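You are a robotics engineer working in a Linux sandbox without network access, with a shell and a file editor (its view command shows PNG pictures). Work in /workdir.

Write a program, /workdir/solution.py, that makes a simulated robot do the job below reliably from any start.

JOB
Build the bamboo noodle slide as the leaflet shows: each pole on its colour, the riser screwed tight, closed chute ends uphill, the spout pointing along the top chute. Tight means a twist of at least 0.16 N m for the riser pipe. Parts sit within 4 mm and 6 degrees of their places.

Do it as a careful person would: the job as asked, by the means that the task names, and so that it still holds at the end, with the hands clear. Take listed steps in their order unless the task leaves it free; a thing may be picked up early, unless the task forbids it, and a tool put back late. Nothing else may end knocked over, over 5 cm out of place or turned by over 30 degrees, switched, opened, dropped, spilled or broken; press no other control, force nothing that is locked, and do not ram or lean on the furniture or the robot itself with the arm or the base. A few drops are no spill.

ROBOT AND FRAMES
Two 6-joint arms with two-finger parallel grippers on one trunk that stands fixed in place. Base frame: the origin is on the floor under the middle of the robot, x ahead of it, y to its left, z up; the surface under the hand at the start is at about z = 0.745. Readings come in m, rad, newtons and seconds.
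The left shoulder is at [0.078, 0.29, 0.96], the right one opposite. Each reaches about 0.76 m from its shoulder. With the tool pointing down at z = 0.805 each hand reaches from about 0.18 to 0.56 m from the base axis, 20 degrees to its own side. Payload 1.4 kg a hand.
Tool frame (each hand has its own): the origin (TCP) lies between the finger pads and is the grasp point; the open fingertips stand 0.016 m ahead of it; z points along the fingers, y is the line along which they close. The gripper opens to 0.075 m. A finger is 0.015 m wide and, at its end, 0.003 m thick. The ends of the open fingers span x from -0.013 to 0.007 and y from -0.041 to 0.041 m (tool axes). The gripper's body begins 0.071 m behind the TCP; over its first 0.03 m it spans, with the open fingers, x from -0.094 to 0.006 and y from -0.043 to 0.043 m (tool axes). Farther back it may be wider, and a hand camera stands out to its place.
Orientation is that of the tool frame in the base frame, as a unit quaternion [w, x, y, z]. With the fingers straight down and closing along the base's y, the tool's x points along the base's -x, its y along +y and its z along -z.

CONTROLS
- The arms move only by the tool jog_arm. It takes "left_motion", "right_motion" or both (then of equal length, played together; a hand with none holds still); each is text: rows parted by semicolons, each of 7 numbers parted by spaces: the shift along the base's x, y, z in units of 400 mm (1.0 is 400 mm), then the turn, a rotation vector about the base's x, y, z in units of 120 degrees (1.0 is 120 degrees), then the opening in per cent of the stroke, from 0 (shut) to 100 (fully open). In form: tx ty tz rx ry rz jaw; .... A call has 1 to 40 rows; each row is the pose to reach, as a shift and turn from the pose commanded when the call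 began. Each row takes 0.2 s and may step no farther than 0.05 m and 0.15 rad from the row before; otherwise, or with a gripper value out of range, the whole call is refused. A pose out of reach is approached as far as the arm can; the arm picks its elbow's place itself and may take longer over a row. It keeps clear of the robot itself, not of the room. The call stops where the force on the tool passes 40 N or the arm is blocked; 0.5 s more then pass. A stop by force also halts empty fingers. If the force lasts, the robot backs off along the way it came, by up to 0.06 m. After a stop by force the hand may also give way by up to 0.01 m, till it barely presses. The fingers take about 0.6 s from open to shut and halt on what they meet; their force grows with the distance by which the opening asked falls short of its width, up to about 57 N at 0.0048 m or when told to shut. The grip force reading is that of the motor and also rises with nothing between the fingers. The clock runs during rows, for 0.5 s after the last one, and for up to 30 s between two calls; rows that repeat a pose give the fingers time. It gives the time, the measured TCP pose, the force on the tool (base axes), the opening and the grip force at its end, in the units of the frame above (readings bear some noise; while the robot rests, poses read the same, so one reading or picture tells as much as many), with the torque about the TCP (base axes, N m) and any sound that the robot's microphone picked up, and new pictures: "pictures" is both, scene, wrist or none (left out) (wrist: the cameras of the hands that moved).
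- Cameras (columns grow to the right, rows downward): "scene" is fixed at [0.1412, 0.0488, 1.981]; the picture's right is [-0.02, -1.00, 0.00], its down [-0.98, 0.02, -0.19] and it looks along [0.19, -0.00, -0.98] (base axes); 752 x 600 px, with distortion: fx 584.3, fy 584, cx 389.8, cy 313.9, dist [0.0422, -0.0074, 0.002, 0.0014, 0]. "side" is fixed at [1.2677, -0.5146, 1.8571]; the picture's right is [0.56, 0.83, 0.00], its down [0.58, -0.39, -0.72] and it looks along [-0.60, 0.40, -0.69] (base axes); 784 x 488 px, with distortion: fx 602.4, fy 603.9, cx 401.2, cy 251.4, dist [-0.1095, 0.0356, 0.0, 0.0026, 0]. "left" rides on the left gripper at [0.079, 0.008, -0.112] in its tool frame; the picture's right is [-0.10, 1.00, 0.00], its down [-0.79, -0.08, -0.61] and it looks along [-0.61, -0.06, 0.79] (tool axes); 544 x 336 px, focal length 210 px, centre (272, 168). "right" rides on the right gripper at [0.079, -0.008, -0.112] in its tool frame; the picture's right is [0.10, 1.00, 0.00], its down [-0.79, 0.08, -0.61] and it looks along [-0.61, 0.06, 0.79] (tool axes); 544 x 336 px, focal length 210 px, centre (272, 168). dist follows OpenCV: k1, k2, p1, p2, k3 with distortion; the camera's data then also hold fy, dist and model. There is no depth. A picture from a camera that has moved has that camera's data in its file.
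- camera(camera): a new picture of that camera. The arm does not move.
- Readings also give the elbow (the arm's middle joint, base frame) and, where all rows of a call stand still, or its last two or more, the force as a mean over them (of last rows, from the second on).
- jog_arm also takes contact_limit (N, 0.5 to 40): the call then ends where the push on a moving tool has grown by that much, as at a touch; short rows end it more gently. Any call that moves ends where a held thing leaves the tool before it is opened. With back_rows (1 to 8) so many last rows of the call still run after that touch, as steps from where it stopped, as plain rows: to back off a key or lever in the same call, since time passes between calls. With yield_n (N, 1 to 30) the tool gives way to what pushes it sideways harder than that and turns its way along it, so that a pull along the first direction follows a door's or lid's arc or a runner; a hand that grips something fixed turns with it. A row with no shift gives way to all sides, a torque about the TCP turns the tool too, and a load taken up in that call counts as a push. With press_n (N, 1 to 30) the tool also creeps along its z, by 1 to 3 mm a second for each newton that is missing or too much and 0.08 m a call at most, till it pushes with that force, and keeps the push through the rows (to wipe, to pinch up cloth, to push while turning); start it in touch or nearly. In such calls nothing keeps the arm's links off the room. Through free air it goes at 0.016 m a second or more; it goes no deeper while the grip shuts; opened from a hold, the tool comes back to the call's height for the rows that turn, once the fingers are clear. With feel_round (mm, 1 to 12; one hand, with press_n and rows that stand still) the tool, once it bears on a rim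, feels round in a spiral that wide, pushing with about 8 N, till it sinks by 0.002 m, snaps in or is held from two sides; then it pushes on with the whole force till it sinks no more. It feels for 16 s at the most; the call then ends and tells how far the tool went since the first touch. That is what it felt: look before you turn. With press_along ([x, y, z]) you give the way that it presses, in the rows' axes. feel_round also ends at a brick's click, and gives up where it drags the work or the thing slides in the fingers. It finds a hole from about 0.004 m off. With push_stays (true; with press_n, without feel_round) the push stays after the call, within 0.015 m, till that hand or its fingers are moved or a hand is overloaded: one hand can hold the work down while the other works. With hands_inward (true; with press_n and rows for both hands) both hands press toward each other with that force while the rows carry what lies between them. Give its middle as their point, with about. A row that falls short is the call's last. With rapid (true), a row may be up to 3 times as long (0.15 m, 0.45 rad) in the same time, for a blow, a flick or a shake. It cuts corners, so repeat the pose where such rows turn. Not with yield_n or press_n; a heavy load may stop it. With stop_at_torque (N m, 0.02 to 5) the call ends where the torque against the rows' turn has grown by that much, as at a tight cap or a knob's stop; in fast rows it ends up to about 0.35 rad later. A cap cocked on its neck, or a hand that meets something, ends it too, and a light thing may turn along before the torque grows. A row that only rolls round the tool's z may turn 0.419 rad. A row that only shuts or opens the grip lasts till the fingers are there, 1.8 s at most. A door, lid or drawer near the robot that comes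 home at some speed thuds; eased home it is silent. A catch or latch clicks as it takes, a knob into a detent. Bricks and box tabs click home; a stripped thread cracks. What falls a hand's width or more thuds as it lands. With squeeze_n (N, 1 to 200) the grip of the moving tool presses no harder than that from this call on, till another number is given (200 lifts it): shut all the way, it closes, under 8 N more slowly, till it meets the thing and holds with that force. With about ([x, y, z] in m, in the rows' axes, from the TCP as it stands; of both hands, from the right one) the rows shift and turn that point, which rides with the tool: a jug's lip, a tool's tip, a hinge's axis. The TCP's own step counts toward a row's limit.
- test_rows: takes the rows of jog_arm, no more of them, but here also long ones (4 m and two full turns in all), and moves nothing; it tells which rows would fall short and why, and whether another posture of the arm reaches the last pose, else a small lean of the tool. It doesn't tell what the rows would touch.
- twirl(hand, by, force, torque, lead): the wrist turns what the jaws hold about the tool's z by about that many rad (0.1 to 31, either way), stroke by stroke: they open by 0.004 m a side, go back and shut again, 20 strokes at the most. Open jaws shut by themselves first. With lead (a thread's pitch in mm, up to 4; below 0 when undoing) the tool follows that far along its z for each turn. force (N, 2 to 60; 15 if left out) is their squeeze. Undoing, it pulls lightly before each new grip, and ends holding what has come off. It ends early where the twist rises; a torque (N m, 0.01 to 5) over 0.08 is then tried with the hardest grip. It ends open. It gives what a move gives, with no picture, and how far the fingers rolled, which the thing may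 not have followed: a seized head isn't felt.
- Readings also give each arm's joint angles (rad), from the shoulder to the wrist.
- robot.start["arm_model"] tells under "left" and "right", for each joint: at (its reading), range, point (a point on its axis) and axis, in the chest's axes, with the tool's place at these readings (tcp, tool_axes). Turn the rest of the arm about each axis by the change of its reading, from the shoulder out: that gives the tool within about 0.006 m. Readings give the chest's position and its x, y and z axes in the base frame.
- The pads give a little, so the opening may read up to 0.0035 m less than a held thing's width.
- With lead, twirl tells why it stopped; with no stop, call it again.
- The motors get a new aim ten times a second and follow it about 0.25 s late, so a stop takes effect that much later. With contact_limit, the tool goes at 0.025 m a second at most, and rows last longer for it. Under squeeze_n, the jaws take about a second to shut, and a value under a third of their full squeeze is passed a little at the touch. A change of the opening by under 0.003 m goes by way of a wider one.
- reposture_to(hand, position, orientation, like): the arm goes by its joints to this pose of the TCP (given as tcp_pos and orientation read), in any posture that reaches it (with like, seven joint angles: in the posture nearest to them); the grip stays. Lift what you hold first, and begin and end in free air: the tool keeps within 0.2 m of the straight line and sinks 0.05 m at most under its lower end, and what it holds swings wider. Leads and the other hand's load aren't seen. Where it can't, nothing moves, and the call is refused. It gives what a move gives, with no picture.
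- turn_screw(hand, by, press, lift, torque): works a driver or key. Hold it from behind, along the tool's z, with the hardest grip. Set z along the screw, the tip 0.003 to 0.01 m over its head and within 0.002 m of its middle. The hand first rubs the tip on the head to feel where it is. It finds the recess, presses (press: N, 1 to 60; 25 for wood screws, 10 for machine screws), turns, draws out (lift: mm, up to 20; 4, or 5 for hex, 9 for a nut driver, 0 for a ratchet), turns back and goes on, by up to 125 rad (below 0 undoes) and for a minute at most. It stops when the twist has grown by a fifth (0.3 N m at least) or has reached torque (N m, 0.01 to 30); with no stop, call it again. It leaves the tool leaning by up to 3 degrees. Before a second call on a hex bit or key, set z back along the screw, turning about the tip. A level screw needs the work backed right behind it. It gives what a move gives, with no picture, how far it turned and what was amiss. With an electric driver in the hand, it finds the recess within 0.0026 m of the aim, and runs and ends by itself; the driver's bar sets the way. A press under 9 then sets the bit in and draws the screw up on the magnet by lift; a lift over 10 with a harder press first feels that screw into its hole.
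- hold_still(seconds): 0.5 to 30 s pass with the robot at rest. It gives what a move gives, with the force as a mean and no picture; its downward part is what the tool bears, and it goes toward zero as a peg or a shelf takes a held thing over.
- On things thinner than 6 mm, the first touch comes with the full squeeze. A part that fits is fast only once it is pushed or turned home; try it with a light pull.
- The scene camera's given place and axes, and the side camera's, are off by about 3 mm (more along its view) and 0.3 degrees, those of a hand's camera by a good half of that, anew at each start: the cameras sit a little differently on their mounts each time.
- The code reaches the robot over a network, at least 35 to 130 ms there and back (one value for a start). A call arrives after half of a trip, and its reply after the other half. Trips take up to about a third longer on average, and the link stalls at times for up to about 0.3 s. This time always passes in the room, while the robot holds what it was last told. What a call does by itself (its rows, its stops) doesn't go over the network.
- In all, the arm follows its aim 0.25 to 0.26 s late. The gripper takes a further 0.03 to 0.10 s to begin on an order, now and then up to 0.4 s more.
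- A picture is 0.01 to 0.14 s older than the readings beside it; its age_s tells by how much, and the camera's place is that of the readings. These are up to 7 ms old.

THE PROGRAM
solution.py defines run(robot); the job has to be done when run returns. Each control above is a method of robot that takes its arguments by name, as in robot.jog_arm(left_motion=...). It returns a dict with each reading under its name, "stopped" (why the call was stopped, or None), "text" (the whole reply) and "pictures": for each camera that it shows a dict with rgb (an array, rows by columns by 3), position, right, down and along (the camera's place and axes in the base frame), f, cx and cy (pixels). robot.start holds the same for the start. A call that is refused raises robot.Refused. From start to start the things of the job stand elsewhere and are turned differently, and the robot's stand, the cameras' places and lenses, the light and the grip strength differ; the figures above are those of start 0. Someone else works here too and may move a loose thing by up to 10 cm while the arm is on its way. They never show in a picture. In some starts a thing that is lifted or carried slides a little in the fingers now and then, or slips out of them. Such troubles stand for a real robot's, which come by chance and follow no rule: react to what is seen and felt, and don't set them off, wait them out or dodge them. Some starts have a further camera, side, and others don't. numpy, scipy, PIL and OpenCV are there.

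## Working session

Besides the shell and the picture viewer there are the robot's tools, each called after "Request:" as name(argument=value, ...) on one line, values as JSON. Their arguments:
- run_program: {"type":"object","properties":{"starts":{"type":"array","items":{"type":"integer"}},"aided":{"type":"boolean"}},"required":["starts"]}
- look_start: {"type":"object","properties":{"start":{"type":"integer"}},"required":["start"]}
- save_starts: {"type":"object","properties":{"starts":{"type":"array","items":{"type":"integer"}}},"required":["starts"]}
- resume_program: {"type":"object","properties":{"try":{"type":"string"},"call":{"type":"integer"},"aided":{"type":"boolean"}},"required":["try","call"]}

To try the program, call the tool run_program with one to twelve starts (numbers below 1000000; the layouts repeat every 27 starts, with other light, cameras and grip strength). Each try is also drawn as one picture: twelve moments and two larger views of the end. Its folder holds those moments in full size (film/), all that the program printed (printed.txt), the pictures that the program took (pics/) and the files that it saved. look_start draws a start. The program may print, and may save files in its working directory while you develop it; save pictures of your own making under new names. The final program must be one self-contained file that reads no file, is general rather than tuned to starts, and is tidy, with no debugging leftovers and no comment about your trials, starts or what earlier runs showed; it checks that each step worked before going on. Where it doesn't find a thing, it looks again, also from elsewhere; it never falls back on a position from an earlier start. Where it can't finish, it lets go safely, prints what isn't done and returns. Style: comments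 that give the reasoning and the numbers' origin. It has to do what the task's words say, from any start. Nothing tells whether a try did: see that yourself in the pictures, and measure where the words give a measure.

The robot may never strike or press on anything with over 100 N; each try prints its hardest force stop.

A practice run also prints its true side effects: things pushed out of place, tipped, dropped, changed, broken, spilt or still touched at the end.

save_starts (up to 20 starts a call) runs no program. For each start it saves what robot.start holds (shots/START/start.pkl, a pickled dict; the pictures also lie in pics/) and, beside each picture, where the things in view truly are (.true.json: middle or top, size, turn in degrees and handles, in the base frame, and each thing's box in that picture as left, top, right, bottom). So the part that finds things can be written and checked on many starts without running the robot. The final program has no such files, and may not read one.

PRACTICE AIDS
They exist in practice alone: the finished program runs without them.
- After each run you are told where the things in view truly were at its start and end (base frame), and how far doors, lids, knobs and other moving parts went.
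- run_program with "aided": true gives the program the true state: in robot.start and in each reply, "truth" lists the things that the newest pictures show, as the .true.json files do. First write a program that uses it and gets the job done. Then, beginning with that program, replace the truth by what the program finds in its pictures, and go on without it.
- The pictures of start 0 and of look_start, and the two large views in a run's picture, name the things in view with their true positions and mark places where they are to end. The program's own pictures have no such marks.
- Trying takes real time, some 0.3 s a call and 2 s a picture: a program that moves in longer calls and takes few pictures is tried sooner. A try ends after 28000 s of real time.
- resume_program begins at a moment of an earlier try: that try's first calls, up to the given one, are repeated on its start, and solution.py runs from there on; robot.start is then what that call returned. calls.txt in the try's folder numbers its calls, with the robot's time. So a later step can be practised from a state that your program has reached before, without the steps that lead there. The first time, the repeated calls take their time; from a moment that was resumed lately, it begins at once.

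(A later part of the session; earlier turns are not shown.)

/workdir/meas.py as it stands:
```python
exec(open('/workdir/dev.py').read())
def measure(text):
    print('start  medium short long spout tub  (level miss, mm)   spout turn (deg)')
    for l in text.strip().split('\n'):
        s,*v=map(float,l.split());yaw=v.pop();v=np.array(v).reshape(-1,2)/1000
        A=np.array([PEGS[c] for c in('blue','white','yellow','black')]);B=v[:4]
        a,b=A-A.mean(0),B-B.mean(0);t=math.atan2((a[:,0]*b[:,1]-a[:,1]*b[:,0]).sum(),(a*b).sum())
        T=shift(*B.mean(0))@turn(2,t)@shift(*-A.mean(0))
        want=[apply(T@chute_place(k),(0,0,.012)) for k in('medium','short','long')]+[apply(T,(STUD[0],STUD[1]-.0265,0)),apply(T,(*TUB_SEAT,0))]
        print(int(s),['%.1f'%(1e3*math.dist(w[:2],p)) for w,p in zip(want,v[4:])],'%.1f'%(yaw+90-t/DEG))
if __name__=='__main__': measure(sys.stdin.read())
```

View /workdir/v/m.png

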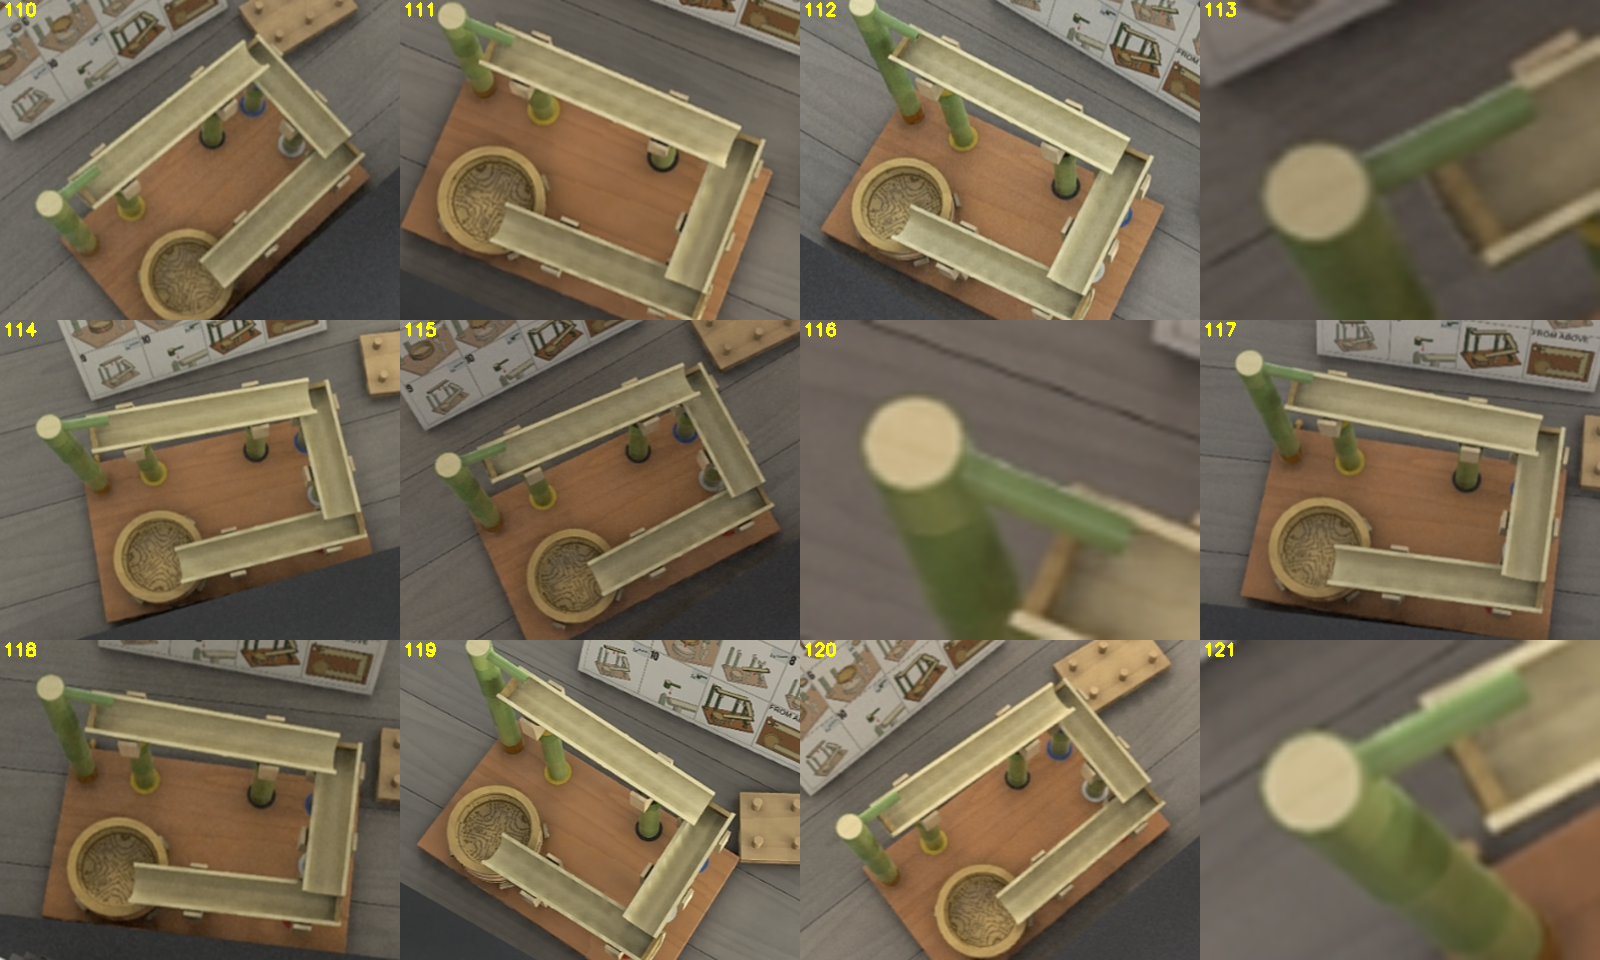

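```bash
cd /workdir; cat > ends.py <<'EOF'
import cv2,glob,sys,numpy as np
run=sys.argv[1];ims=[]
for s in sys.argv[2:]:
    fs=sorted(glob.glob(f'/workdir/runs/{run}_start{s}/pics/*_scene.png'),key=lambda f:int(f.split('/')[-1].split('_')[0]))
    import json;d=json.load(open(fs[-1][:-4]+'.json'));im=cv2.imread(fs[-1])
    def px(p): v=np.array(p)-d['position'];z=v@d['along'];return v@d['right']/z*d['f']+d['cx'],v@d['down']/z*d['f']+d['cy'],d['f']/z
    x,y,k=px((.36,.08,.88));r=int(.36*k)
    im=cv2.getRectSubPix(im,(2*r,int(1.5*r)),(float(x),float(y)));im=cv2.resize((255*(im/255)**.8).astype(np.uint8),(440,330),interpolation=cv2.INTER_CUBIC);cv2.putText(im,str(s),(3,15),0,.55,(0,255,255),2);ims.append(im)
c=min(4,len(ims));ims+=[ims[0]*0]*(-len(ims)%c)
cv2.imwrite('/workdir/v/m.png',np.vstack([np.hstack(ims[k:k+c]) for k in range(0,len(ims),c)]))
EOF
python3 ends.py 027 113 116 121; md5sum solution.py
```

```text
1e823e86aa8c323ae15082af101768bf  solution.py
```

View /workdir/v/m.png

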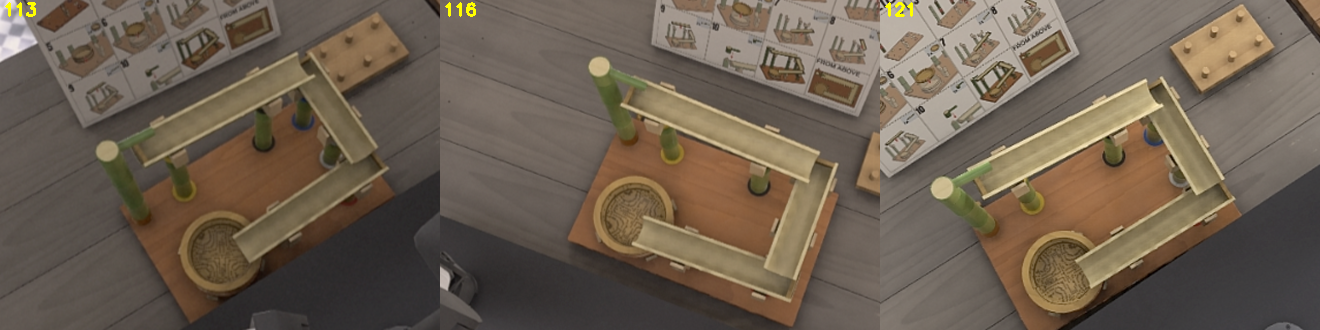

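Request:
run_program(starts=[122,123,124,125,126,127,128,129,130,131,132,133])

```text
start 122: the program ran to its end; ended at 1826 s after 984 calls; force stops 0; side effects: none; picture: runs/028_start122/film.png
truly, at the start (base frame, m): slide board middle [0.312, 0.157, 0.803], turned -90.0 degrees; medium chute middle [0.307, 0.538, 0.757], turned -180.0 degrees; short chute middle [0.352, 0.462, 0.757], turned 178.0 degrees; long chute middle [0.279, 0.627, 0.757], turned -176.0 degrees; red banded pole middle [0.427, -0.17, 0.808], turned -88.0 degrees; chute fork middle [0.345, -0.156, 0.765], turned -113.0 degrees; blue banded pole middle [0.424, -0.11, 0.836], turned -88.0 degrees; chute fork middle [0.627, -0.271, 0.765], turned 107.0 degrees; white banded pole middle [0.429, -0.23, 0.831], turned -88.0 degrees; chute fork middle [0.625, -0.123, 0.765], turned 23.0 degrees; yellow banded pole middle [0.484, -0.107, 0.87], turned -88.0 degrees; chute fork middle [0.566, -0.215, 0.765], turned 95.0 degrees; black banded pole middle [0.489, -0.227, 0.859], turned -88.0 degrees; chute fork middle [0.309, -0.298, 0.765], turned 118.0 degrees; bamboo spout middle [0.213, -0.303, 0.762], turned -24.0 degrees; wooden tub middle [0.213, -0.151, 0.769], turned -95.0 degrees
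truly, at the end (base frame, m): slide board middle [0.312, 0.158, 0.803], turned -90.0 degrees; medium chute middle [0.227, 0.106, 0.859], turned 90.0 degrees; short chute middle [0.328, 0.003, 0.919], turned -180.0 degrees; long chute middle [0.393, 0.161, 0.981], turned -90.0 degrees; red banded pole middle [0.227, 0.019, 0.808], turned -15.0 degrees; chute fork middle [0.393, 0.257, 0.981], turned -90.0 degrees; blue banded pole middle [0.389, 0.003, 0.836], turned -90.0 degrees; chute fork middle [0.392, 0.088, 0.961], turned 90.0 degrees; white banded pole middle [0.299, 0.003, 0.831], turned -90.0 degrees; chute fork middle [0.227, 0.02, 0.858], turned -90.0 degrees; yellow banded pole middle [0.393, 0.256, 0.87], turned 0.0 degrees; chute fork middle [0.389, 0.003, 0.915], turned 180.0 degrees; black banded pole middle [0.392, 0.088, 0.859], turned -90.0 degrees; chute fork middle [0.3, 0.003, 0.904], turned 180.0 degrees; bamboo spout middle [0.393, 0.315, 1.048], turned -88.0 degrees; wooden tub middle [0.251, 0.266, 0.789], turned -13.0 degrees
the fork is not where it was
the strainer did not stay where it was put
the hand does not get to the spout
the slide is built

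start 123: the program ran to its end; ended at 1613 s after 918 calls; force stops 0; side effects: none; picture: runs/028_start123/film.png
truly, at the start (base frame, m): slide board middle [0.395, -0.047, 0.803], turned -88.0 degrees; medium chute middle [0.41, 0.305, 0.757], turned -180.0 degrees; short chute middle [0.337, 0.223, 0.757], turned 173.0 degrees; long chute middle [0.404, 0.433, 0.757], turned 157.0 degrees; red banded pole middle [0.509, -0.384, 0.808], turned -102.0 degrees; chute fork middle [0.596, -0.236, 0.765], turned -165.0 degrees; blue banded pole middle [0.521, -0.325, 0.836], turned -102.0 degrees; chute fork middle [0.666, -0.412, 0.765], turned 57.0 degrees; white banded pole middle [0.496, -0.443, 0.831], turned -102.0 degrees; chute fork middle [0.415, -0.502, 0.765], turned -111.0 degrees; yellow banded pole middle [0.58, -0.338, 0.87], turned -102.0 degrees; chute fork middle [0.434, -0.319, 0.765], turned -168.0 degrees; black banded pole middle [0.555, -0.455, 0.859], turned -102.0 degrees; chute fork middle [0.555, -0.527, 0.765], turned 104.0 degrees; bamboo spout middle [0.265, -0.486, 0.762], turned 68.0 degrees; wooden tub middle [0.31, -0.345, 0.769], turned -90.0 degrees
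truly, at the end (base frame, m): slide board middle [0.395, -0.047, 0.803], turned -87.0 degrees; medium chute middle [0.311, -0.103, 0.859], turned 93.0 degrees; short chute middle [0.419, -0.202, 0.919], turned -177.0 degrees; long chute middle [0.475, -0.042, 0.981], turned -87.0 degrees; red banded pole middle [0.316, -0.189, 0.808], turned 2.0 degrees; chute fork middle [0.317, -0.189, 0.858], turned 93.0 degrees; blue banded pole middle [0.478, -0.198, 0.836], turned -88.0 degrees; chute fork middle [0.39, -0.202, 0.904], turned -178.0 degrees; white banded pole middle [0.389, -0.202, 0.831], turned -13.0 degrees; chute fork middle [0.471, 0.055, 0.981], turned -86.0 degrees; yellow banded pole middle [0.471, 0.055, 0.87], turned -13.0 degrees; chute fork middle [0.478, -0.199, 0.915], turned -178.0 degrees; black banded pole middle [0.479, -0.114, 0.859], turned -88.0 degrees; chute fork middle [0.479, -0.113, 0.961], turned 92.0 degrees; bamboo spout middle [0.469, 0.114, 1.048], turned -87.0 degrees; wooden tub middle [0.332, 0.059, 0.789], turned 111.0 degrees
the hand does not get to the short chute
the slide is built

start 124: the program ran to its end; ended at 1582 s after 910 calls; force stops 0; side effects: none; picture: runs/028_start124/film.png
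truly, at the start (base frame, m): slide board middle [0.318, -0.013, 0.803], turned -91.0 degrees; medium chute middle [0.31, 0.355, 0.757], turned -180.0 degrees; short chute middle [0.3, 0.256, 0.757], turned 171.0 degrees; long chute middle [0.376, 0.473, 0.757], turned 160.0 degrees; red banded pole middle [0.427, -0.342, 0.808], turned -91.0 degrees; chute fork middle [0.541, -0.192, 0.765], turned -174.0 degrees; blue banded pole middle [0.428, -0.282, 0.836], turned -91.0 degrees; chute fork middle [0.331, -0.348, 0.765], turned -138.0 degrees; white banded pole middle [0.427, -0.402, 0.831], turned -91.0 degrees; chute fork middle [0.343, -0.433, 0.765], turned 87.0 degrees; yellow banded pole middle [0.488, -0.282, 0.87], turned -91.0 degrees; chute fork middle [0.233, -0.477, 0.765], turned 97.0 degrees; black banded pole middle [0.487, -0.402, 0.859], turned -91.0 degrees; chute fork middle [0.588, -0.41, 0.765], turned -41.0 degrees; bamboo spout middle [0.216, -0.417, 0.762], turned -14.0 degrees; wooden tub middle [0.208, -0.31, 0.769], turned -90.0 degrees
truly, at the end (base frame, m): slide board middle [0.319, -0.012, 0.803], turned -92.0 degrees; medium chute middle [0.233, -0.062, 0.859], turned 88.0 degrees; short chute middle [0.33, -0.168, 0.919], turned 178.0 degrees; long chute middle [0.399, -0.014, 0.981], turned -91.0 degrees; chute fork middle [0.392, -0.169, 0.915], turned -2.0 degrees; blue banded pole middle [0.391, -0.169, 0.836], turned -92.0 degrees; chute fork middle [0.302, -0.166, 0.904], turned -1.0 degrees; white banded pole middle [0.302, -0.166, 0.831], turned 57.0 degrees; chute fork middle [0.23, -0.148, 0.858], turned 88.0 degrees; yellow banded pole middle [0.402, 0.084, 0.87], turned -2.0 degrees; chute fork middle [0.398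, -0.084, 0.961], turned 89.0 degrees; black banded pole middle [0.398, -0.085, 0.859], turned -92.0 degrees; chute fork middle [0.402, 0.084, 0.981], turned -92.0 degrees; bamboo spout middle [0.404, 0.143, 1.048], turned -91.0 degrees; wooden tub middle [0.263, 0.097, 0.789], turned 69.0 degrees; noodle basket middle [0.263, 0.097, 0.803], turned -61.0 degrees
the slide is built

start 125: the program ran to its end; ended at 1671 s after 947 calls; force stops 0; side effects: none; picture: runs/028_start125/film.png
truly, at the start (base frame, m): slide board middle [0.337, 0.05, 0.803], turned -90.0 degrees; medium chute middle [0.333, 0.397, 0.757], turned 176.0 degrees; short chute middle [0.272, 0.312, 0.757], turned 178.0 degrees; long chute middle [0.455, 0.496, 0.757], turned 174.0 degrees; red banded pole middle [0.484, -0.307, 0.808], turned -90.0 degrees; chute fork middle [0.4, -0.264, 0.765], turned 84.0 degrees; blue banded pole middle [0.484, -0.247, 0.836], turned -90.0 degrees; chute fork middle [0.635, -0.363, 0.765], turned -27.0 degrees; white banded pole middle [0.483, -0.367, 0.831], turned -90.0 degrees; chute fork middle [0.373, -0.429, 0.765], turned 167.0 degrees; yellow banded pole middle [0.544, -0.247, 0.87], turned -90.0 degrees; chute fork middle [0.399, -0.315, 0.765], turned -106.0 degrees; black banded pole middle [0.543, -0.367, 0.859], turned -90.0 degrees; chute fork middle [0.477, -0.435, 0.765], turned 89.0 degrees; bamboo spout middle [0.285, -0.389, 0.762], turned 47.0 degrees; wooden tub middle [0.263, -0.252, 0.769], turned -100.0 degrees
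truly, at the end (base frame, m): slide board middle [0.337, 0.05, 0.803], turned -90.0 degrees; medium chute middle [0.251, -0.003, 0.859], turned 90.0 degrees; short chute middle [0.352, -0.106, 0.919], turned 180.0 degrees; long chute middle [0.417, 0.052, 0.981], turned -90.0 degrees; red banded pole middle [0.251, -0.088, 0.808], turned -45.0 degrees; chute fork middle [0.323, -0.104, 0.904], turned -180.0 degrees; blue banded pole middle [0.413, -0.105, 0.836], turned -30.0 degrees; chute fork middle [0.252, -0.088, 0.858], turned -90.0 degrees; white banded pole middle [0.323, -0.105, 0.831], turned 60.0 degrees; chute fork middle [0.418, -0.021, 0.961], turned -90.0 degrees; yellow banded pole middle [0.417, 0.148, 0.87], turned -30.0 degrees; chute fork middle [0.413, -0.105, 0.915], turned 1.0 degrees; black banded pole middle [0.417, -0.021, 0.859], turned -105.0 degrees; chute fork middle [0.418, 0.148, 0.981], turned -90.0 degrees; bamboo spout middle [0.417, 0.207, 1.048], turned -90.0 degrees; wooden tub middle [0.276, 0.158, 0.789], turned -10.0 degrees
the hand does not get to the spout
the spout has left the fingers
the slide is built

start 126: the program ran to its end; ended at 1868 s after 1031 calls; force stops 0; side effects: none; picture: runs/028_start126/film.png
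truly, at the start (base frame, m): slide board middle [0.304, 0.091, 0.803], turned -90.0 degrees; medium chute middle [0.31, 0.455, 0.757], turned -180.0 degrees; short chute middle [0.296, 0.353, 0.757], turned 176.0 degrees; long chute middle [0.283, 0.542, 0.757], turned -179.0 degrees; red banded pole middle [0.423, -0.237, 0.808], turned -90.0 degrees; chute fork middle [0.456, -0.059, 0.765], turned -67.0 degrees; blue banded pole middle [0.423, -0.177, 0.836], turned -90.0 degrees; chute fork middle [0.333, -0.197, 0.765], turned -140.0 degrees; white banded pole middle [0.423, -0.297, 0.831], turned -90.0 degrees; chute fork middle [0.606, -0.133, 0.765], turned 94.0 degrees; yellow banded pole middle [0.483, -0.177, 0.87], turned -90.0 degrees; chute fork middle [0.433, -0.36, 0.765], turned -81.0 degrees; black banded pole middle [0.483, -0.297, 0.859], turned -90.0 degrees; chute fork middle [0.697, -0.193, 0.765], turned -67.0 degrees; bamboo spout middle [0.228, -0.357, 0.762], turned -12.0 degrees; wooden tub middle [0.205, -0.233, 0.769], turned -90.0 degrees
truly, at the end (base frame, m): slide board middle [0.311, 0.092, 0.803], turned -90.0 degrees; medium chute middle [0.224, 0.04, 0.859], turned 90.0 degrees; short chute middle [0.327, -0.064, 0.919], turned 180.0 degrees; long chute middle [0.391, 0.093, 0.981], turned -90.0 degrees; red banded pole middle [0.225, -0.046, 0.808], turned 45.0 degrees; chute fork middle [0.225, -0.046, 0.858], turned -90.0 degrees; blue banded pole middle [0.387, -0.063, 0.836], turned -60.0 degrees; chute fork middle [0.392, 0.19, 0.981], turned -90.0 degrees; white banded pole middle [0.297, -0.063, 0.831], turned -91.0 degrees; chute fork middle [0.298, -0.063, 0.904], turned 179.0 degrees; yellow banded pole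 middle [0.391, 0.19, 0.87], turned -30.0 degrees; chute fork middle [0.392, 0.021, 0.961], turned -90.0 degrees; black banded pole middle [0.391, 0.021, 0.859], turned -60.0 degrees; chute fork middle [0.387, -0.063, 0.915], turned -1.0 degrees; bamboo spout middle [0.392, 0.249, 1.048], turned -89.0 degrees; wooden tub middle [0.251, 0.2, 0.789], turned -20.0 degrees
it cannot be seen how the fork lies in the hand
it cannot be seen how the fork lies in the hand
the long chute has moved
the long chute has left the fingers
the slide is built

start 127: the program ran to its end; ended at 1669 s after 961 calls; force stops 0; side effects: none; picture: runs/028_start127/film.png
truly, at the start (base frame, m): slide board middle [0.341, 0.059, 0.803], turned -86.0 degrees; medium chute middle [0.448, 0.415, 0.757], turned 179.0 degrees; short chute middle [0.292, 0.341, 0.757], turned -180.0 degrees; long chute middle [0.34, 0.526, 0.757], turned 171.0 degrees; red banded pole middle [0.491, -0.277, 0.808], turned -85.0 degrees; chute fork middle [0.405, -0.193, 0.765], turned -92.0 degrees; blue banded pole middle [0.485, -0.217, 0.836], turned -85.0 degrees; chute fork middle [0.666, -0.216, 0.765], turned -173.0 degrees; white banded pole middle [0.496, -0.337, 0.831], turned -85.0 degrees; chute fork middle [0.562, -0.421, 0.765], turned -80.0 degrees; yellow banded pole middle [0.545, -0.212, 0.87], turned -85.0 degrees; chute fork middle [0.414, -0.42, 0.765], turned 142.0 degrees; black banded pole middle [0.556, -0.331, 0.859], turned -85.0 degrees; chute fork middle [0.395, -0.258, 0.765], turned 46.0 degrees; bamboo spout middle [0.229, -0.416, 0.762], turned -113.0 degrees; wooden tub middle [0.256, -0.253, 0.769], turned -92.0 degrees
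truly, at the end (base frame, m): slide board middle [0.343, 0.059, 0.803], turned -87.0 degrees; medium chute middle [0.26, 0.001, 0.859], turned 93.0 degrees; short chute middle [0.367, -0.095, 0.919], turned -177.0 degrees; long chute middle [0.422, 0.066, 0.981], turned -87.0 degrees; red banded pole middle [0.265, -0.084, 0.808], turned 48.0 degrees; chute fork middle [0.417, 0.162, 0.981], turned -87.0 degrees; blue banded pole middle [0.428, -0.091, 0.836], turned -87.0 degrees; chute fork middle [0.266, -0.084, 0.858], turned -86.0 degrees; white banded pole middle [0.339, -0.096, 0.831], turned 33.0 degrees; chute fork middle [0.339, -0.096, 0.904], turned 3.0 degrees; yellow banded pole middle [0.417, 0.162, 0.87], turned -26.0 degrees; chute fork middle [0.427, -0.006, 0.961], turned 94.0 degrees; black banded pole middle [0.427, -0.006, 0.859], turned -86.0 degrees; chute fork middle [0.428, -0.09, 0.915], turned -176.0 degrees; bamboo spout middle [0.414, 0.221, 1.048], turned -86.0 degrees; wooden tub middle [0.276, 0.163, 0.789], turned 5.0 degrees
the riser has left the fingers
the fork is not where it was
the short chute has left the fingers
the short chute has left the fingers
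the slide is built

start 128: the program ran to its end; ended at 1455 s after 848 calls; force stops 0; side effects: none; picture: runs/028_start128/film.png
truly, at the start (base frame, m): slide board middle [0.351, 0.144, 0.803], turned -92.0 degrees; medium chute middle [0.36, 0.505, 0.757], turned -180.0 degrees; short chute middle [0.311, 0.423, 0.757], turned -177.0 degrees; long chute middle [0.371, 0.583, 0.757], turned -177.0 degrees; red banded pole middle [0.483, -0.173, 0.808], turned -88.0 degrees; chute fork middle [0.472, -0.313, 0.765], turned 143.0 degrees; blue banded pole middle [0.481, -0.113, 0.836], turned -88.0 degrees; chute fork middle [0.55, 0.009, 0.765], turned 20.0 degrees; white banded pole middle [0.484, -0.233, 0.831], turned -88.0 degrees; chute fork middle [0.405, -0.197, 0.765], turned -72.0 degrees; yellow banded pole middle [0.541, -0.111, 0.87], turned -88.0 degrees; chute fork middle [0.647, -0.183, 0.765], turned 135.0 degrees; black banded pole middle [0.544, -0.231, 0.859], turned -88.0 degrees; chute fork middle [0.676, -0.287, 0.765], turned 97.0 degrees; bamboo spout middle [0.282, -0.304, 0.762], turned -55.0 degrees; wooden tub middle [0.258, -0.174, 0.769], turned -86.0 degrees
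truly, at the end (base frame, m): slide board middle [0.352, 0.144, 0.803], turned -92.0 degrees; medium chute middle [0.264, 0.094, 0.859], turned 88.0 degrees; short chute middle [0.361, -0.012, 0.919], turned 178.0 degrees; long chute middle [0.432, 0.143, 0.981], turned -92.0 degrees; red banded pole middle [0.261, 0.009, 0.808], turned -107.0 degrees; chute fork middle [0.43, 0.071, 0.961], turned 88.0 degrees; blue banded pole middle [0.422, -0.013, 0.836], turned -62.0 degrees; chute fork middle [0.435, 0.24, 0.981], turned 92.0 degrees; white banded pole middle [0.333, -0.01, 0.831], turned -122.0 degrees; chute fork middle [0.422, -0.013, 0.915], turned -2.0 degrees; yellow banded pole middle [0.435, 0.24, 0.87], turned 14.0 degrees; chute fork middle [0.334, -0.01, 0.904], turned 178.0 degrees; black banded pole middle [0.429, 0.071, 0.859], turned -92.0 degrees; chute fork middle [0.262, 0.009, 0.858], turned 88.0 degrees; bamboo spout middle [0.438, 0.299, 1.048], turned -91.0 degrees; wooden tub middle [0.295, 0.254, 0.789], turned 6.0 degrees
the fork has moved
the slide is built

start 129: the program ran to its end; ended at 1540 s after 867 calls; force stops 0; side effects: none; picture: runs/028_start129/film.png
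truly, at the start (base frame, m): slide board middle [0.404, -0.037, 0.803], turned -91.0 degrees; medium chute middle [0.428, 0.316, 0.757], turned 177.0 degrees; short chute middle [0.357, 0.235, 0.757], turned -177.0 degrees; long chute middle [0.449, 0.393, 0.757], turned -179.0 degrees; red banded pole middle [0.523, -0.376, 0.808], turned -87.0 degrees; chute fork middle [0.633, -0.523, 0.765], turned -66.0 degrees; blue banded pole middle [0.52, -0.316, 0.836], turned -87.0 degrees; chute fork middle [0.407, -0.331, 0.765], turned 152.0 degrees; white banded pole middle [0.527, -0.436, 0.831], turned -87.0 degrees; chute fork middle [0.717, -0.415, 0.765], turned 125.0 degrees; yellow banded pole middle [0.58, -0.313, 0.87], turned -87.0 degrees; chute fork middle [0.444, -0.43, 0.765], turned 17.0 degrees; black banded pole middle [0.587, -0.432, 0.859], turned -87.0 degrees; chute fork middle [0.511, -0.55, 0.765], turned -82.0 degrees; bamboo spout middle [0.353, -0.455, 0.762], turned 2.0 degrees; wooden tub middle [0.297, -0.338, 0.769], turned -91.0 degrees
truly, at the end (base frame, m): slide board middle [0.405, -0.037, 0.803], turned -91.0 degrees; medium chute middle [0.317, -0.089, 0.859], turned 89.0 degrees; short chute middle [0.418, -0.194, 0.919], turned 179.0 degrees; long chute middle [0.485, -0.037, 0.981], turned -91.0 degrees; red banded pole middle [0.317, -0.175, 0.808], turned -121.0 degrees; chute fork middle [0.479, -0.193, 0.915], turned -1.0 degrees; blue banded pole middle [0.479, -0.193, 0.836], turned -90.0 degrees; chute fork middle [0.39, -0.192, 0.904], turned 178.0 degrees; white banded pole middle [0.39, -0.192, 0.831], turned -1.0 degrees; chute fork middle [0.317, -0.174, 0.858], turned 93.0 degrees; yellow banded pole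 middle [0.486, 0.06, 0.87], turned -16.0 degrees; chute fork middle [0.485, -0.109, 0.961], turned 89.0 degrees; black banded pole middle [0.485, -0.109, 0.859], turned -90.0 degrees; chute fork middle [0.487, 0.06, 0.981], turned -91.0 degrees; bamboo spout middle [0.489, 0.119, 1.048], turned -89.0 degrees; wooden tub middle [0.347, 0.07, 0.789], turned 106.0 degrees
the slide is built

start 130: the program ran to its end; ended at 1505 s after 850 calls; force stops 0; side effects: none; picture: runs/028_start130/film.png
truly, at the start (base frame, m): slide board middle [0.391, 0.009, 0.803], turned -88.0 degrees; medium chute middle [0.396, 0.36, 0.757], turned -178.0 degrees; short chute middle [0.384, 0.28, 0.757], turned -176.0 degrees; long chute middle [0.51, 0.446, 0.757], turned 177.0 degrees; red banded pole middle [0.523, -0.327, 0.808], turned -91.0 degrees; chute fork middle [0.699, -0.387, 0.765], turned -124.0 degrees; blue banded pole middle [0.524, -0.267, 0.836], turned -91.0 degrees; chute fork middle [0.613, -0.057, 0.765], turned 66.0 degrees; white banded pole middle [0.522, -0.387, 0.831], turned -91.0 degrees; chute fork middle [0.432, -0.473, 0.765], turned 72.0 degrees; yellow banded pole middle [0.584, -0.268, 0.87], turned -91.0 degrees; chute fork middle [0.442, -0.288, 0.765], turned -13.0 degrees; black banded pole middle [0.582, -0.388, 0.859], turned -91.0 degrees; chute fork middle [0.537, -0.481, 0.765], turned -103.0 degrees; bamboo spout middle [0.298, -0.423, 0.762], turned 7.0 degrees; wooden tub middle [0.307, -0.307, 0.769], turned -94.0 degrees
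truly, at the end (base frame, m): slide board middle [0.392, 0.009, 0.803], turned -88.0 degrees; medium chute middle [0.307, -0.046, 0.859], turned 92.0 degrees; short chute middle [0.412, -0.146, 0.919], turned -178.0 degrees; long chute middle [0.471, 0.013, 0.981], turned -88.0 degrees; red banded pole middle [0.31, -0.132, 0.808], turned -74.0 degrees; chute fork middle [0.311, -0.132, 0.858], turned -88.0 degrees; blue banded pole middle [0.473, -0.143, 0.836], turned -58.0 degrees; chute fork middle [0.382, -0.146, 0.904], turned 2.0 degrees; white banded pole middle [0.383, -0.146, 0.831], turned -13.0 degrees; chute fork middle [0.468, 0.11, 0.981], turned 92.0 degrees; yellow banded pole middle [0.468, 0.109, 0.87], turned -44.0 degrees; chute fork middle [0.474, -0.058, 0.961], turned -88.0 degrees; black banded pole middle [0.474, -0.059, 0.859], turned -89.0 degrees; chute fork middle [0.473, -0.143, 0.915], turned 2.0 degrees; bamboo spout middle [0.467, 0.169, 1.048], turned -88.0 degrees; wooden tub middle [0.329, 0.114, 0.789], turned 81.0 degrees
the hand does not get to the fork
the hand does not get to the strainer
the slide is built

start 131: the program ran to its end; ended at 1624 s after 867 calls; force stops 0; side effects: none; picture: runs/028_start131/film.png
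truly, at the start (base frame, m): slide board middle [0.335, 0.151, 0.803], turned -90.0 degrees; medium chute middle [0.36, 0.505, 0.757], turned -180.0 degrees; short chute middle [0.357, 0.424, 0.757], turned -172.0 degrees; long chute middle [0.357, 0.628, 0.757], turned 160.0 degrees; red banded pole middle [0.475, -0.18, 0.808], turned -90.0 degrees; chute fork middle [0.556, -0.025, 0.765], turned 13.0 degrees; blue banded pole middle [0.475, -0.12, 0.836], turned -90.0 degrees; chute fork middle [0.383, -0.123, 0.765], turned -97.0 degrees; white banded pole middle [0.475, -0.24, 0.831], turned -90.0 degrees; chute fork middle [0.383, -0.213, 0.765], turned -131.0 degrees; yellow banded pole middle [0.535, -0.12, 0.87], turned -90.0 degrees; chute fork middle [0.659, -0.166, 0.765], turned 15.0 degrees; black banded pole middle [0.535, -0.24, 0.859], turned -90.0 degrees; chute fork middle [0.436, -0.309, 0.765], turned 50.0 degrees; bamboo spout middle [0.239, -0.267, 0.762], turned 3.0 degrees; wooden tub middle [0.258, -0.148, 0.769], turned -93.0 degrees
truly, at the end (base frame, m): slide board middle [0.335, 0.151, 0.803], turned -91.0 degrees; medium chute middle [0.248, 0.1, 0.859], turned 90.0 degrees; short chute middle [0.349, -0.004, 0.919], turned 180.0 degrees; long chute middle [0.414, 0.151, 0.981], turned -91.0 degrees; red banded pole middle [0.248, 0.014, 0.808], turned -107.0 degrees; chute fork middle [0.415, 0.08, 0.961], turned 89.0 degrees; blue banded pole middle [0.41, -0.005, 0.836], turned -31.0 degrees; chute fork middle [0.417, 0.249, 0.981], turned -90.0 degrees; white banded pole middle [0.32, -0.003, 0.831], turned -90.0 degrees; chute fork middle [0.41, -0.005, 0.915], turned -1.0 degrees; yellow banded pole middle [0.417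, 0.249, 0.87], turned 15.0 degrees; chute fork middle [0.248, 0.014, 0.858], turned 89.0 degrees; black banded pole middle [0.415, 0.08, 0.859], turned -90.0 degrees; chute fork middle [0.32, -0.003, 0.904], turned 179.0 degrees; bamboo spout middle [0.418, 0.308, 1.048], turned -89.0 degrees; wooden tub middle [0.276, 0.26, 0.789], turned 0.0 degrees
the spout is not where it was
the slide is built

start 132: the program ran to its end; ended at 1496 s after 872 calls; force stops 0; side effects: none; picture: runs/028_start132/film.png
truly, at the start (base frame, m): slide board middle [0.292, 0.04, 0.803], turned -93.0 degrees; medium chute middle [0.274, 0.405, 0.757], turned -179.0 degrees; short chute middle [0.273, 0.323, 0.757], turned 179.0 degrees; long chute middle [0.295, 0.482, 0.757], turned 180.0 degrees; red banded pole middle [0.425, -0.28, 0.808], turned -90.0 degrees; chute fork middle [0.472, -0.085, 0.765], turned -3.0 degrees; blue banded pole middle [0.425, -0.22, 0.836], turned -90.0 degrees; chute fork middle [0.559, -0.29, 0.765], turned -32.0 degrees; white banded pole middle [0.425, -0.34, 0.831], turned -90.0 degrees; chute fork middle [0.534, -0.426, 0.765], turned -83.0 degrees; yellow banded pole middle [0.485, -0.22, 0.87], turned -90.0 degrees; chute fork middle [0.335, -0.295, 0.765], turned -114.0 degrees; black banded pole middle [0.485, -0.34, 0.859], turned -90.0 degrees; chute fork middle [0.657, -0.356, 0.765], turned -80.0 degrees; bamboo spout middle [0.274, -0.409, 0.762], turned 106.0 degrees; wooden tub middle [0.208, -0.27, 0.769], turned -92.0 degrees
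truly, at the end (base frame, m): slide board middle [0.307, 0.039, 0.803], turned -93.0 degrees; medium chute middle [0.218, -0.008, 0.859], turned 87.0 degrees; short chute middle [0.314, -0.116, 0.919], turned 177.0 degrees; long chute middle [0.387, 0.035, 0.981], turned -93.0 degrees; red banded pole middle [0.214, -0.094, 0.808], turned -34.0 degrees; chute fork middle [0.393, 0.133, 0.981], turned 87.0 degrees; blue banded pole middle [0.375, -0.119, 0.836], turned -63.0 degrees; chute fork middle [0.286, -0.114, 0.904], turned -3.0 degrees; white banded pole middle [0.285, -0.114, 0.831], turned -93.0 degrees; chute fork middle [0.375, -0.119, 0.915], turned -4.0 degrees; yellow banded pole middle [0.392, 0.133, 0.87], turned -64.0 degrees; chute fork middle [0.383, -0.035, 0.961], turned -93.0 degrees; black banded pole middle [0.383, -0.035, 0.859], turned -93.0 degrees; chute fork middle [0.214, -0.094, 0.858], turned -93.0 degrees; bamboo spout middle [0.396, 0.193, 1.048], turned -93.0 degrees; wooden tub middle [0.252, 0.151, 0.789], turned -3.0 degrees
the slide is built

start 133: the program ran to its end; ended at 1570 s after 928 calls; force stops 0; side effects: none; picture: runs/028_start133/film.png
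truly, at the start (base frame, m): slide board middle [0.429, 0.112, 0.803], turned -92.0 degrees; medium chute middle [0.383, 0.456, 0.757], turned -180.0 degrees; short chute middle [0.402, 0.372, 0.757], turned -178.0 degrees; long chute middle [0.395, 0.565, 0.757], turned 172.0 degrees; red banded pole middle [0.515, -0.214, 0.808], turned -90.0 degrees; chute fork middle [0.71, -0.316, 0.765], turned 174.0 degrees; blue banded pole middle [0.515, -0.154, 0.836], turned -90.0 degrees; chute fork middle [0.428, -0.17, 0.765], turned 177.0 degrees; white banded pole middle [0.515, -0.274, 0.831], turned -90.0 degrees; chute fork middle [0.438, -0.259, 0.765], turned -82.0 degrees; yellow banded pole middle [0.575, -0.154, 0.87], turned -90.0 degrees; chute fork middle [0.481, -0.329, 0.765], turned -83.0 degrees; black banded pole middle [0.575, -0.274, 0.859], turned -90.0 degrees; chute fork middle [0.629, -0.279, 0.765], turned -176.0 degrees; bamboo spout middle [0.275, -0.321, 0.762], turned 20.0 degrees; wooden tub middle [0.308, -0.21, 0.769], turned -90.0 degrees
truly, at the end (base frame, m): slide board middle [0.428, 0.113, 0.803], turned -92.0 degrees; medium chute middle [0.341, 0.063, 0.859], turned 89.0 degrees; short chute middle [0.439, -0.043, 0.919], turned 178.0 degrees; long chute middle [0.508, 0.112, 0.981], turned -92.0 degrees; red banded pole middle [0.339, -0.022, 0.808], turned -62.0 degrees; chute fork middle [0.339, -0.022, 0.858], turned 88.0 degrees; blue banded pole middle [0.5, -0.044, 0.836], turned -76.0 degrees; chute fork middle [0.512, 0.209, 0.981], turned 89.0 degrees; white banded pole middle [0.411, -0.041, 0.831], turned -16.0 degrees; chute fork middle [0.5, -0.043, 0.915], turned -1.0 degrees; yellow banded pole middle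 [0.511, 0.209, 0.87], turned 13.0 degrees; chute fork middle [0.506, 0.041, 0.961], turned -92.0 degrees; black banded pole middle [0.506, 0.04, 0.859], turned -92.0 degrees; chute fork middle [0.411, -0.041, 0.904], turned 178.0 degrees; bamboo spout middle [0.514, 0.269, 1.048], turned -91.0 degrees; wooden tub middle [0.371, 0.224, 0.789], turned -43.0 degrees
the slide is built
```

```bash
cd /workdir; python3 meas.py <<'EOF'
122 389 3 299 3 393 256 392 88 227 106 328 3 393 161 393 315 251 266 -88
123 478 -198 389 -202 471 55 479 -114 311 -103 419 -202 475 -42 469 114 332 59 -87
124 391 -169 302 -166 402 84 398 -85 233 -62 330 -168 399 -14 404 143 263 97 -91
125 413 -105 323 -105 417 148 417 -21 251 -3 352 -106 417 52 417 207 276 158 -90
126 387 -63 297 -63 391 190 391 21 224 40 327 -64 391 93 392 249 251 200 -89
127 428 -91 339 -96 417 162 427 -6 260 1 367 -95 422 66 414 221 276 163 -86
128 422 -13 333 -10 435 240 429 71 264 94 361 -12 432 143 438 299 295 254 -91
129 479 -193 390 -192 486 60 485 -109 317 -89 418 -194 485 -37 489 119 347 70 -89
130 473 -143 383 -146 468 109 474 -59 307 -46 412 -146 471 13 467 169 329 114 -88
131 410 -5 320 -3 417 249 415 80 248 100 349 -4 414 151 418 308 276 260 -89
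132 375 -119 285 -114 392 133 383 -35 218 -8 314 -116 387 35 396 193 252 151 -93
133 500 -44 411 -41 511 209 506 40 341 63 439 -43 508 112 514 269 371 224 -91
EOF
python3 ends.py 028 122 123 124 125 126 127 128 129 130 131 132 133
```

```text
start  medium short long spout tub  (level miss, mm)   spout turn (deg)
122 ['0.7', '0.7', '1.2', '0.8', '1.8'] 2.1
123 ['1.3', '1.3', '0.8', '0.5', '1.2'] 0.5
124 ['1.2', '1.6', '1.8', '0.5', '0.9'] 0.6
125 ['1.4', '1.3', '0.4', '0.5', '1.1'] 0.1
126 ['0.9', '0.9', '0.6', '0.9', '0.1'] 1.1
127 ['1.7', '1.5', '0.7', '0.7', '1.0'] 0.6
128 ['1.8', '1.7', '0.7', '1.0', '0.7'] 1.0
129 ['1.8', '2.2', '0.6', '2.1', '1.5'] 1.7
130 ['0.5', '1.0', '0.6', '0.8', '1.4'] 0.1
131 ['1.5', '1.0', '2.2', '0.2', '1.3'] 1.8
132 ['0.8', '0.8', '2.2', '0.7', '0.9'] 0.1
133 ['0.9', '1.4', '0.8', '1.3', '1.3'] 0.6
```

View /workdir/v/m.png

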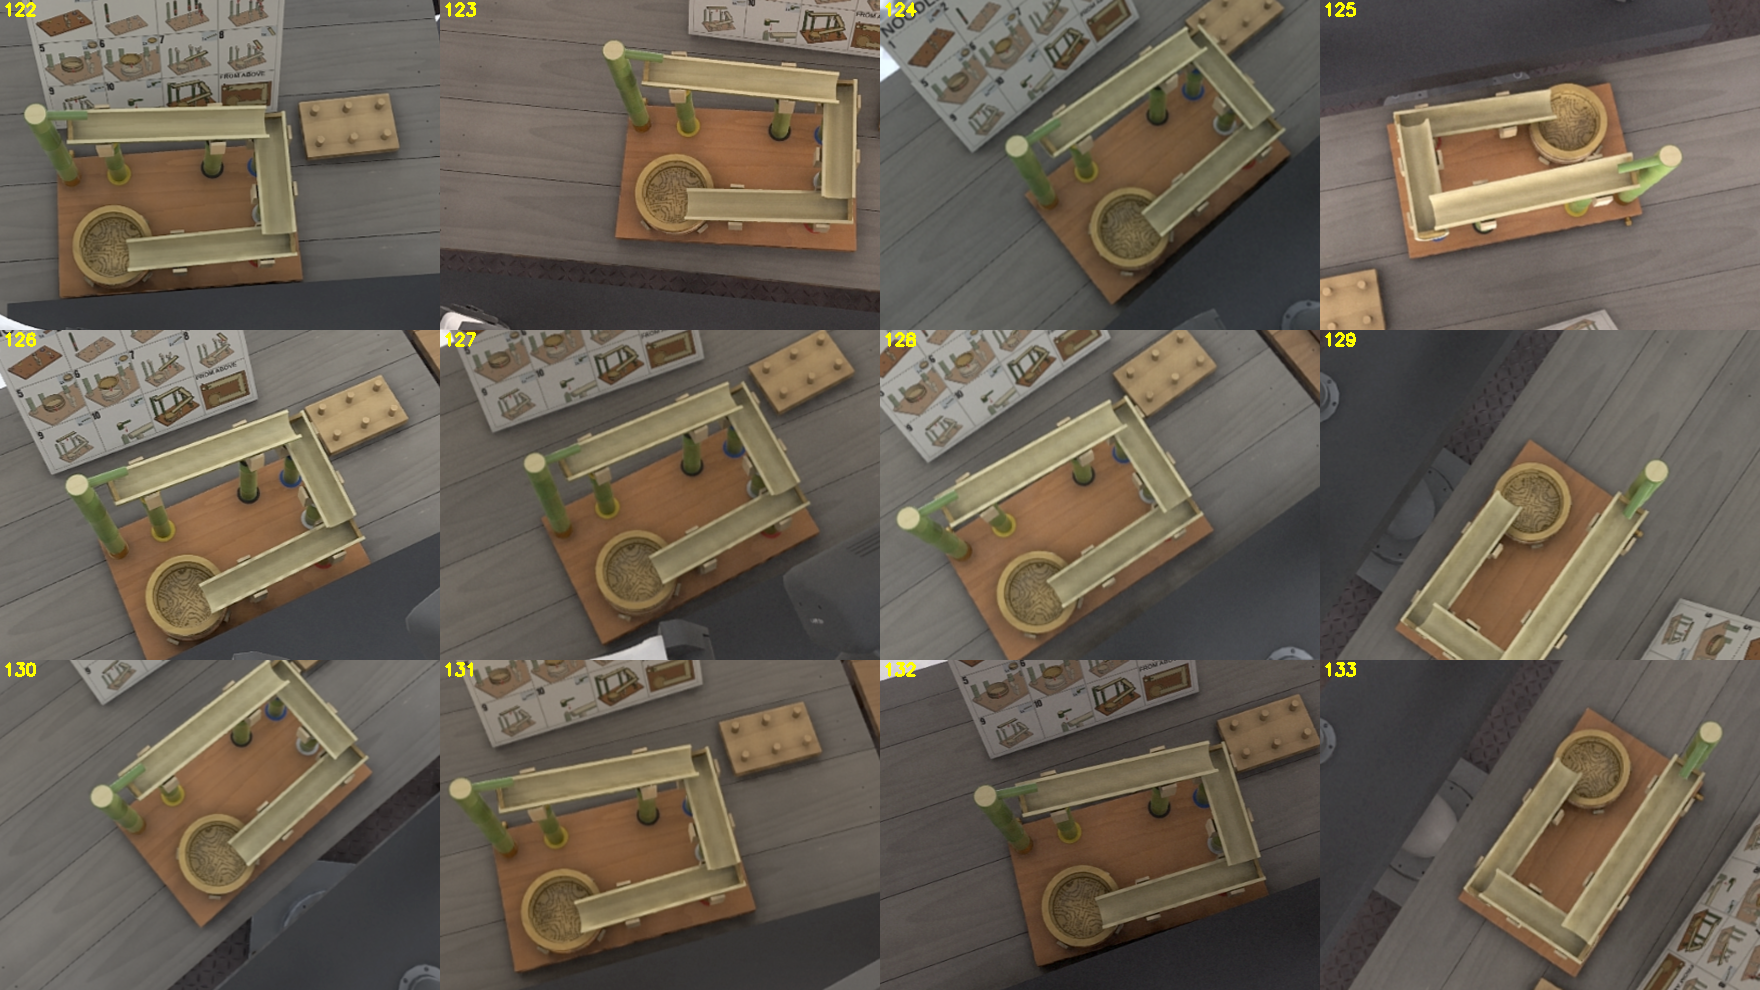

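```bash
cd /workdir && md5sum solution.py final_v1.py && python3 -m py_compile solution.py && wc -l solution.py && python3 lint.py; grep -n "open(\|pickle\|imwrite\|imread\|truth" solution.py | head; ls -d */ | head -40
```

```text
1e823e86aa8c323ae15082af101768bf  solution.py
1e823e86aa8c323ae15082af101768bf  final_v1.py
2796 solution.py
undefined set()
__pycache__/
m/
m_bak1/
m_bak10/
m_bak11/
m_bak12/
m_bak2/
m_bak3/
m_bak4/
m_bak5/
m_bak6/
m_bak7/
m_bak8/
m_bak9/
pics/
runs/
shots/
src/
start0/
v/
x/
```

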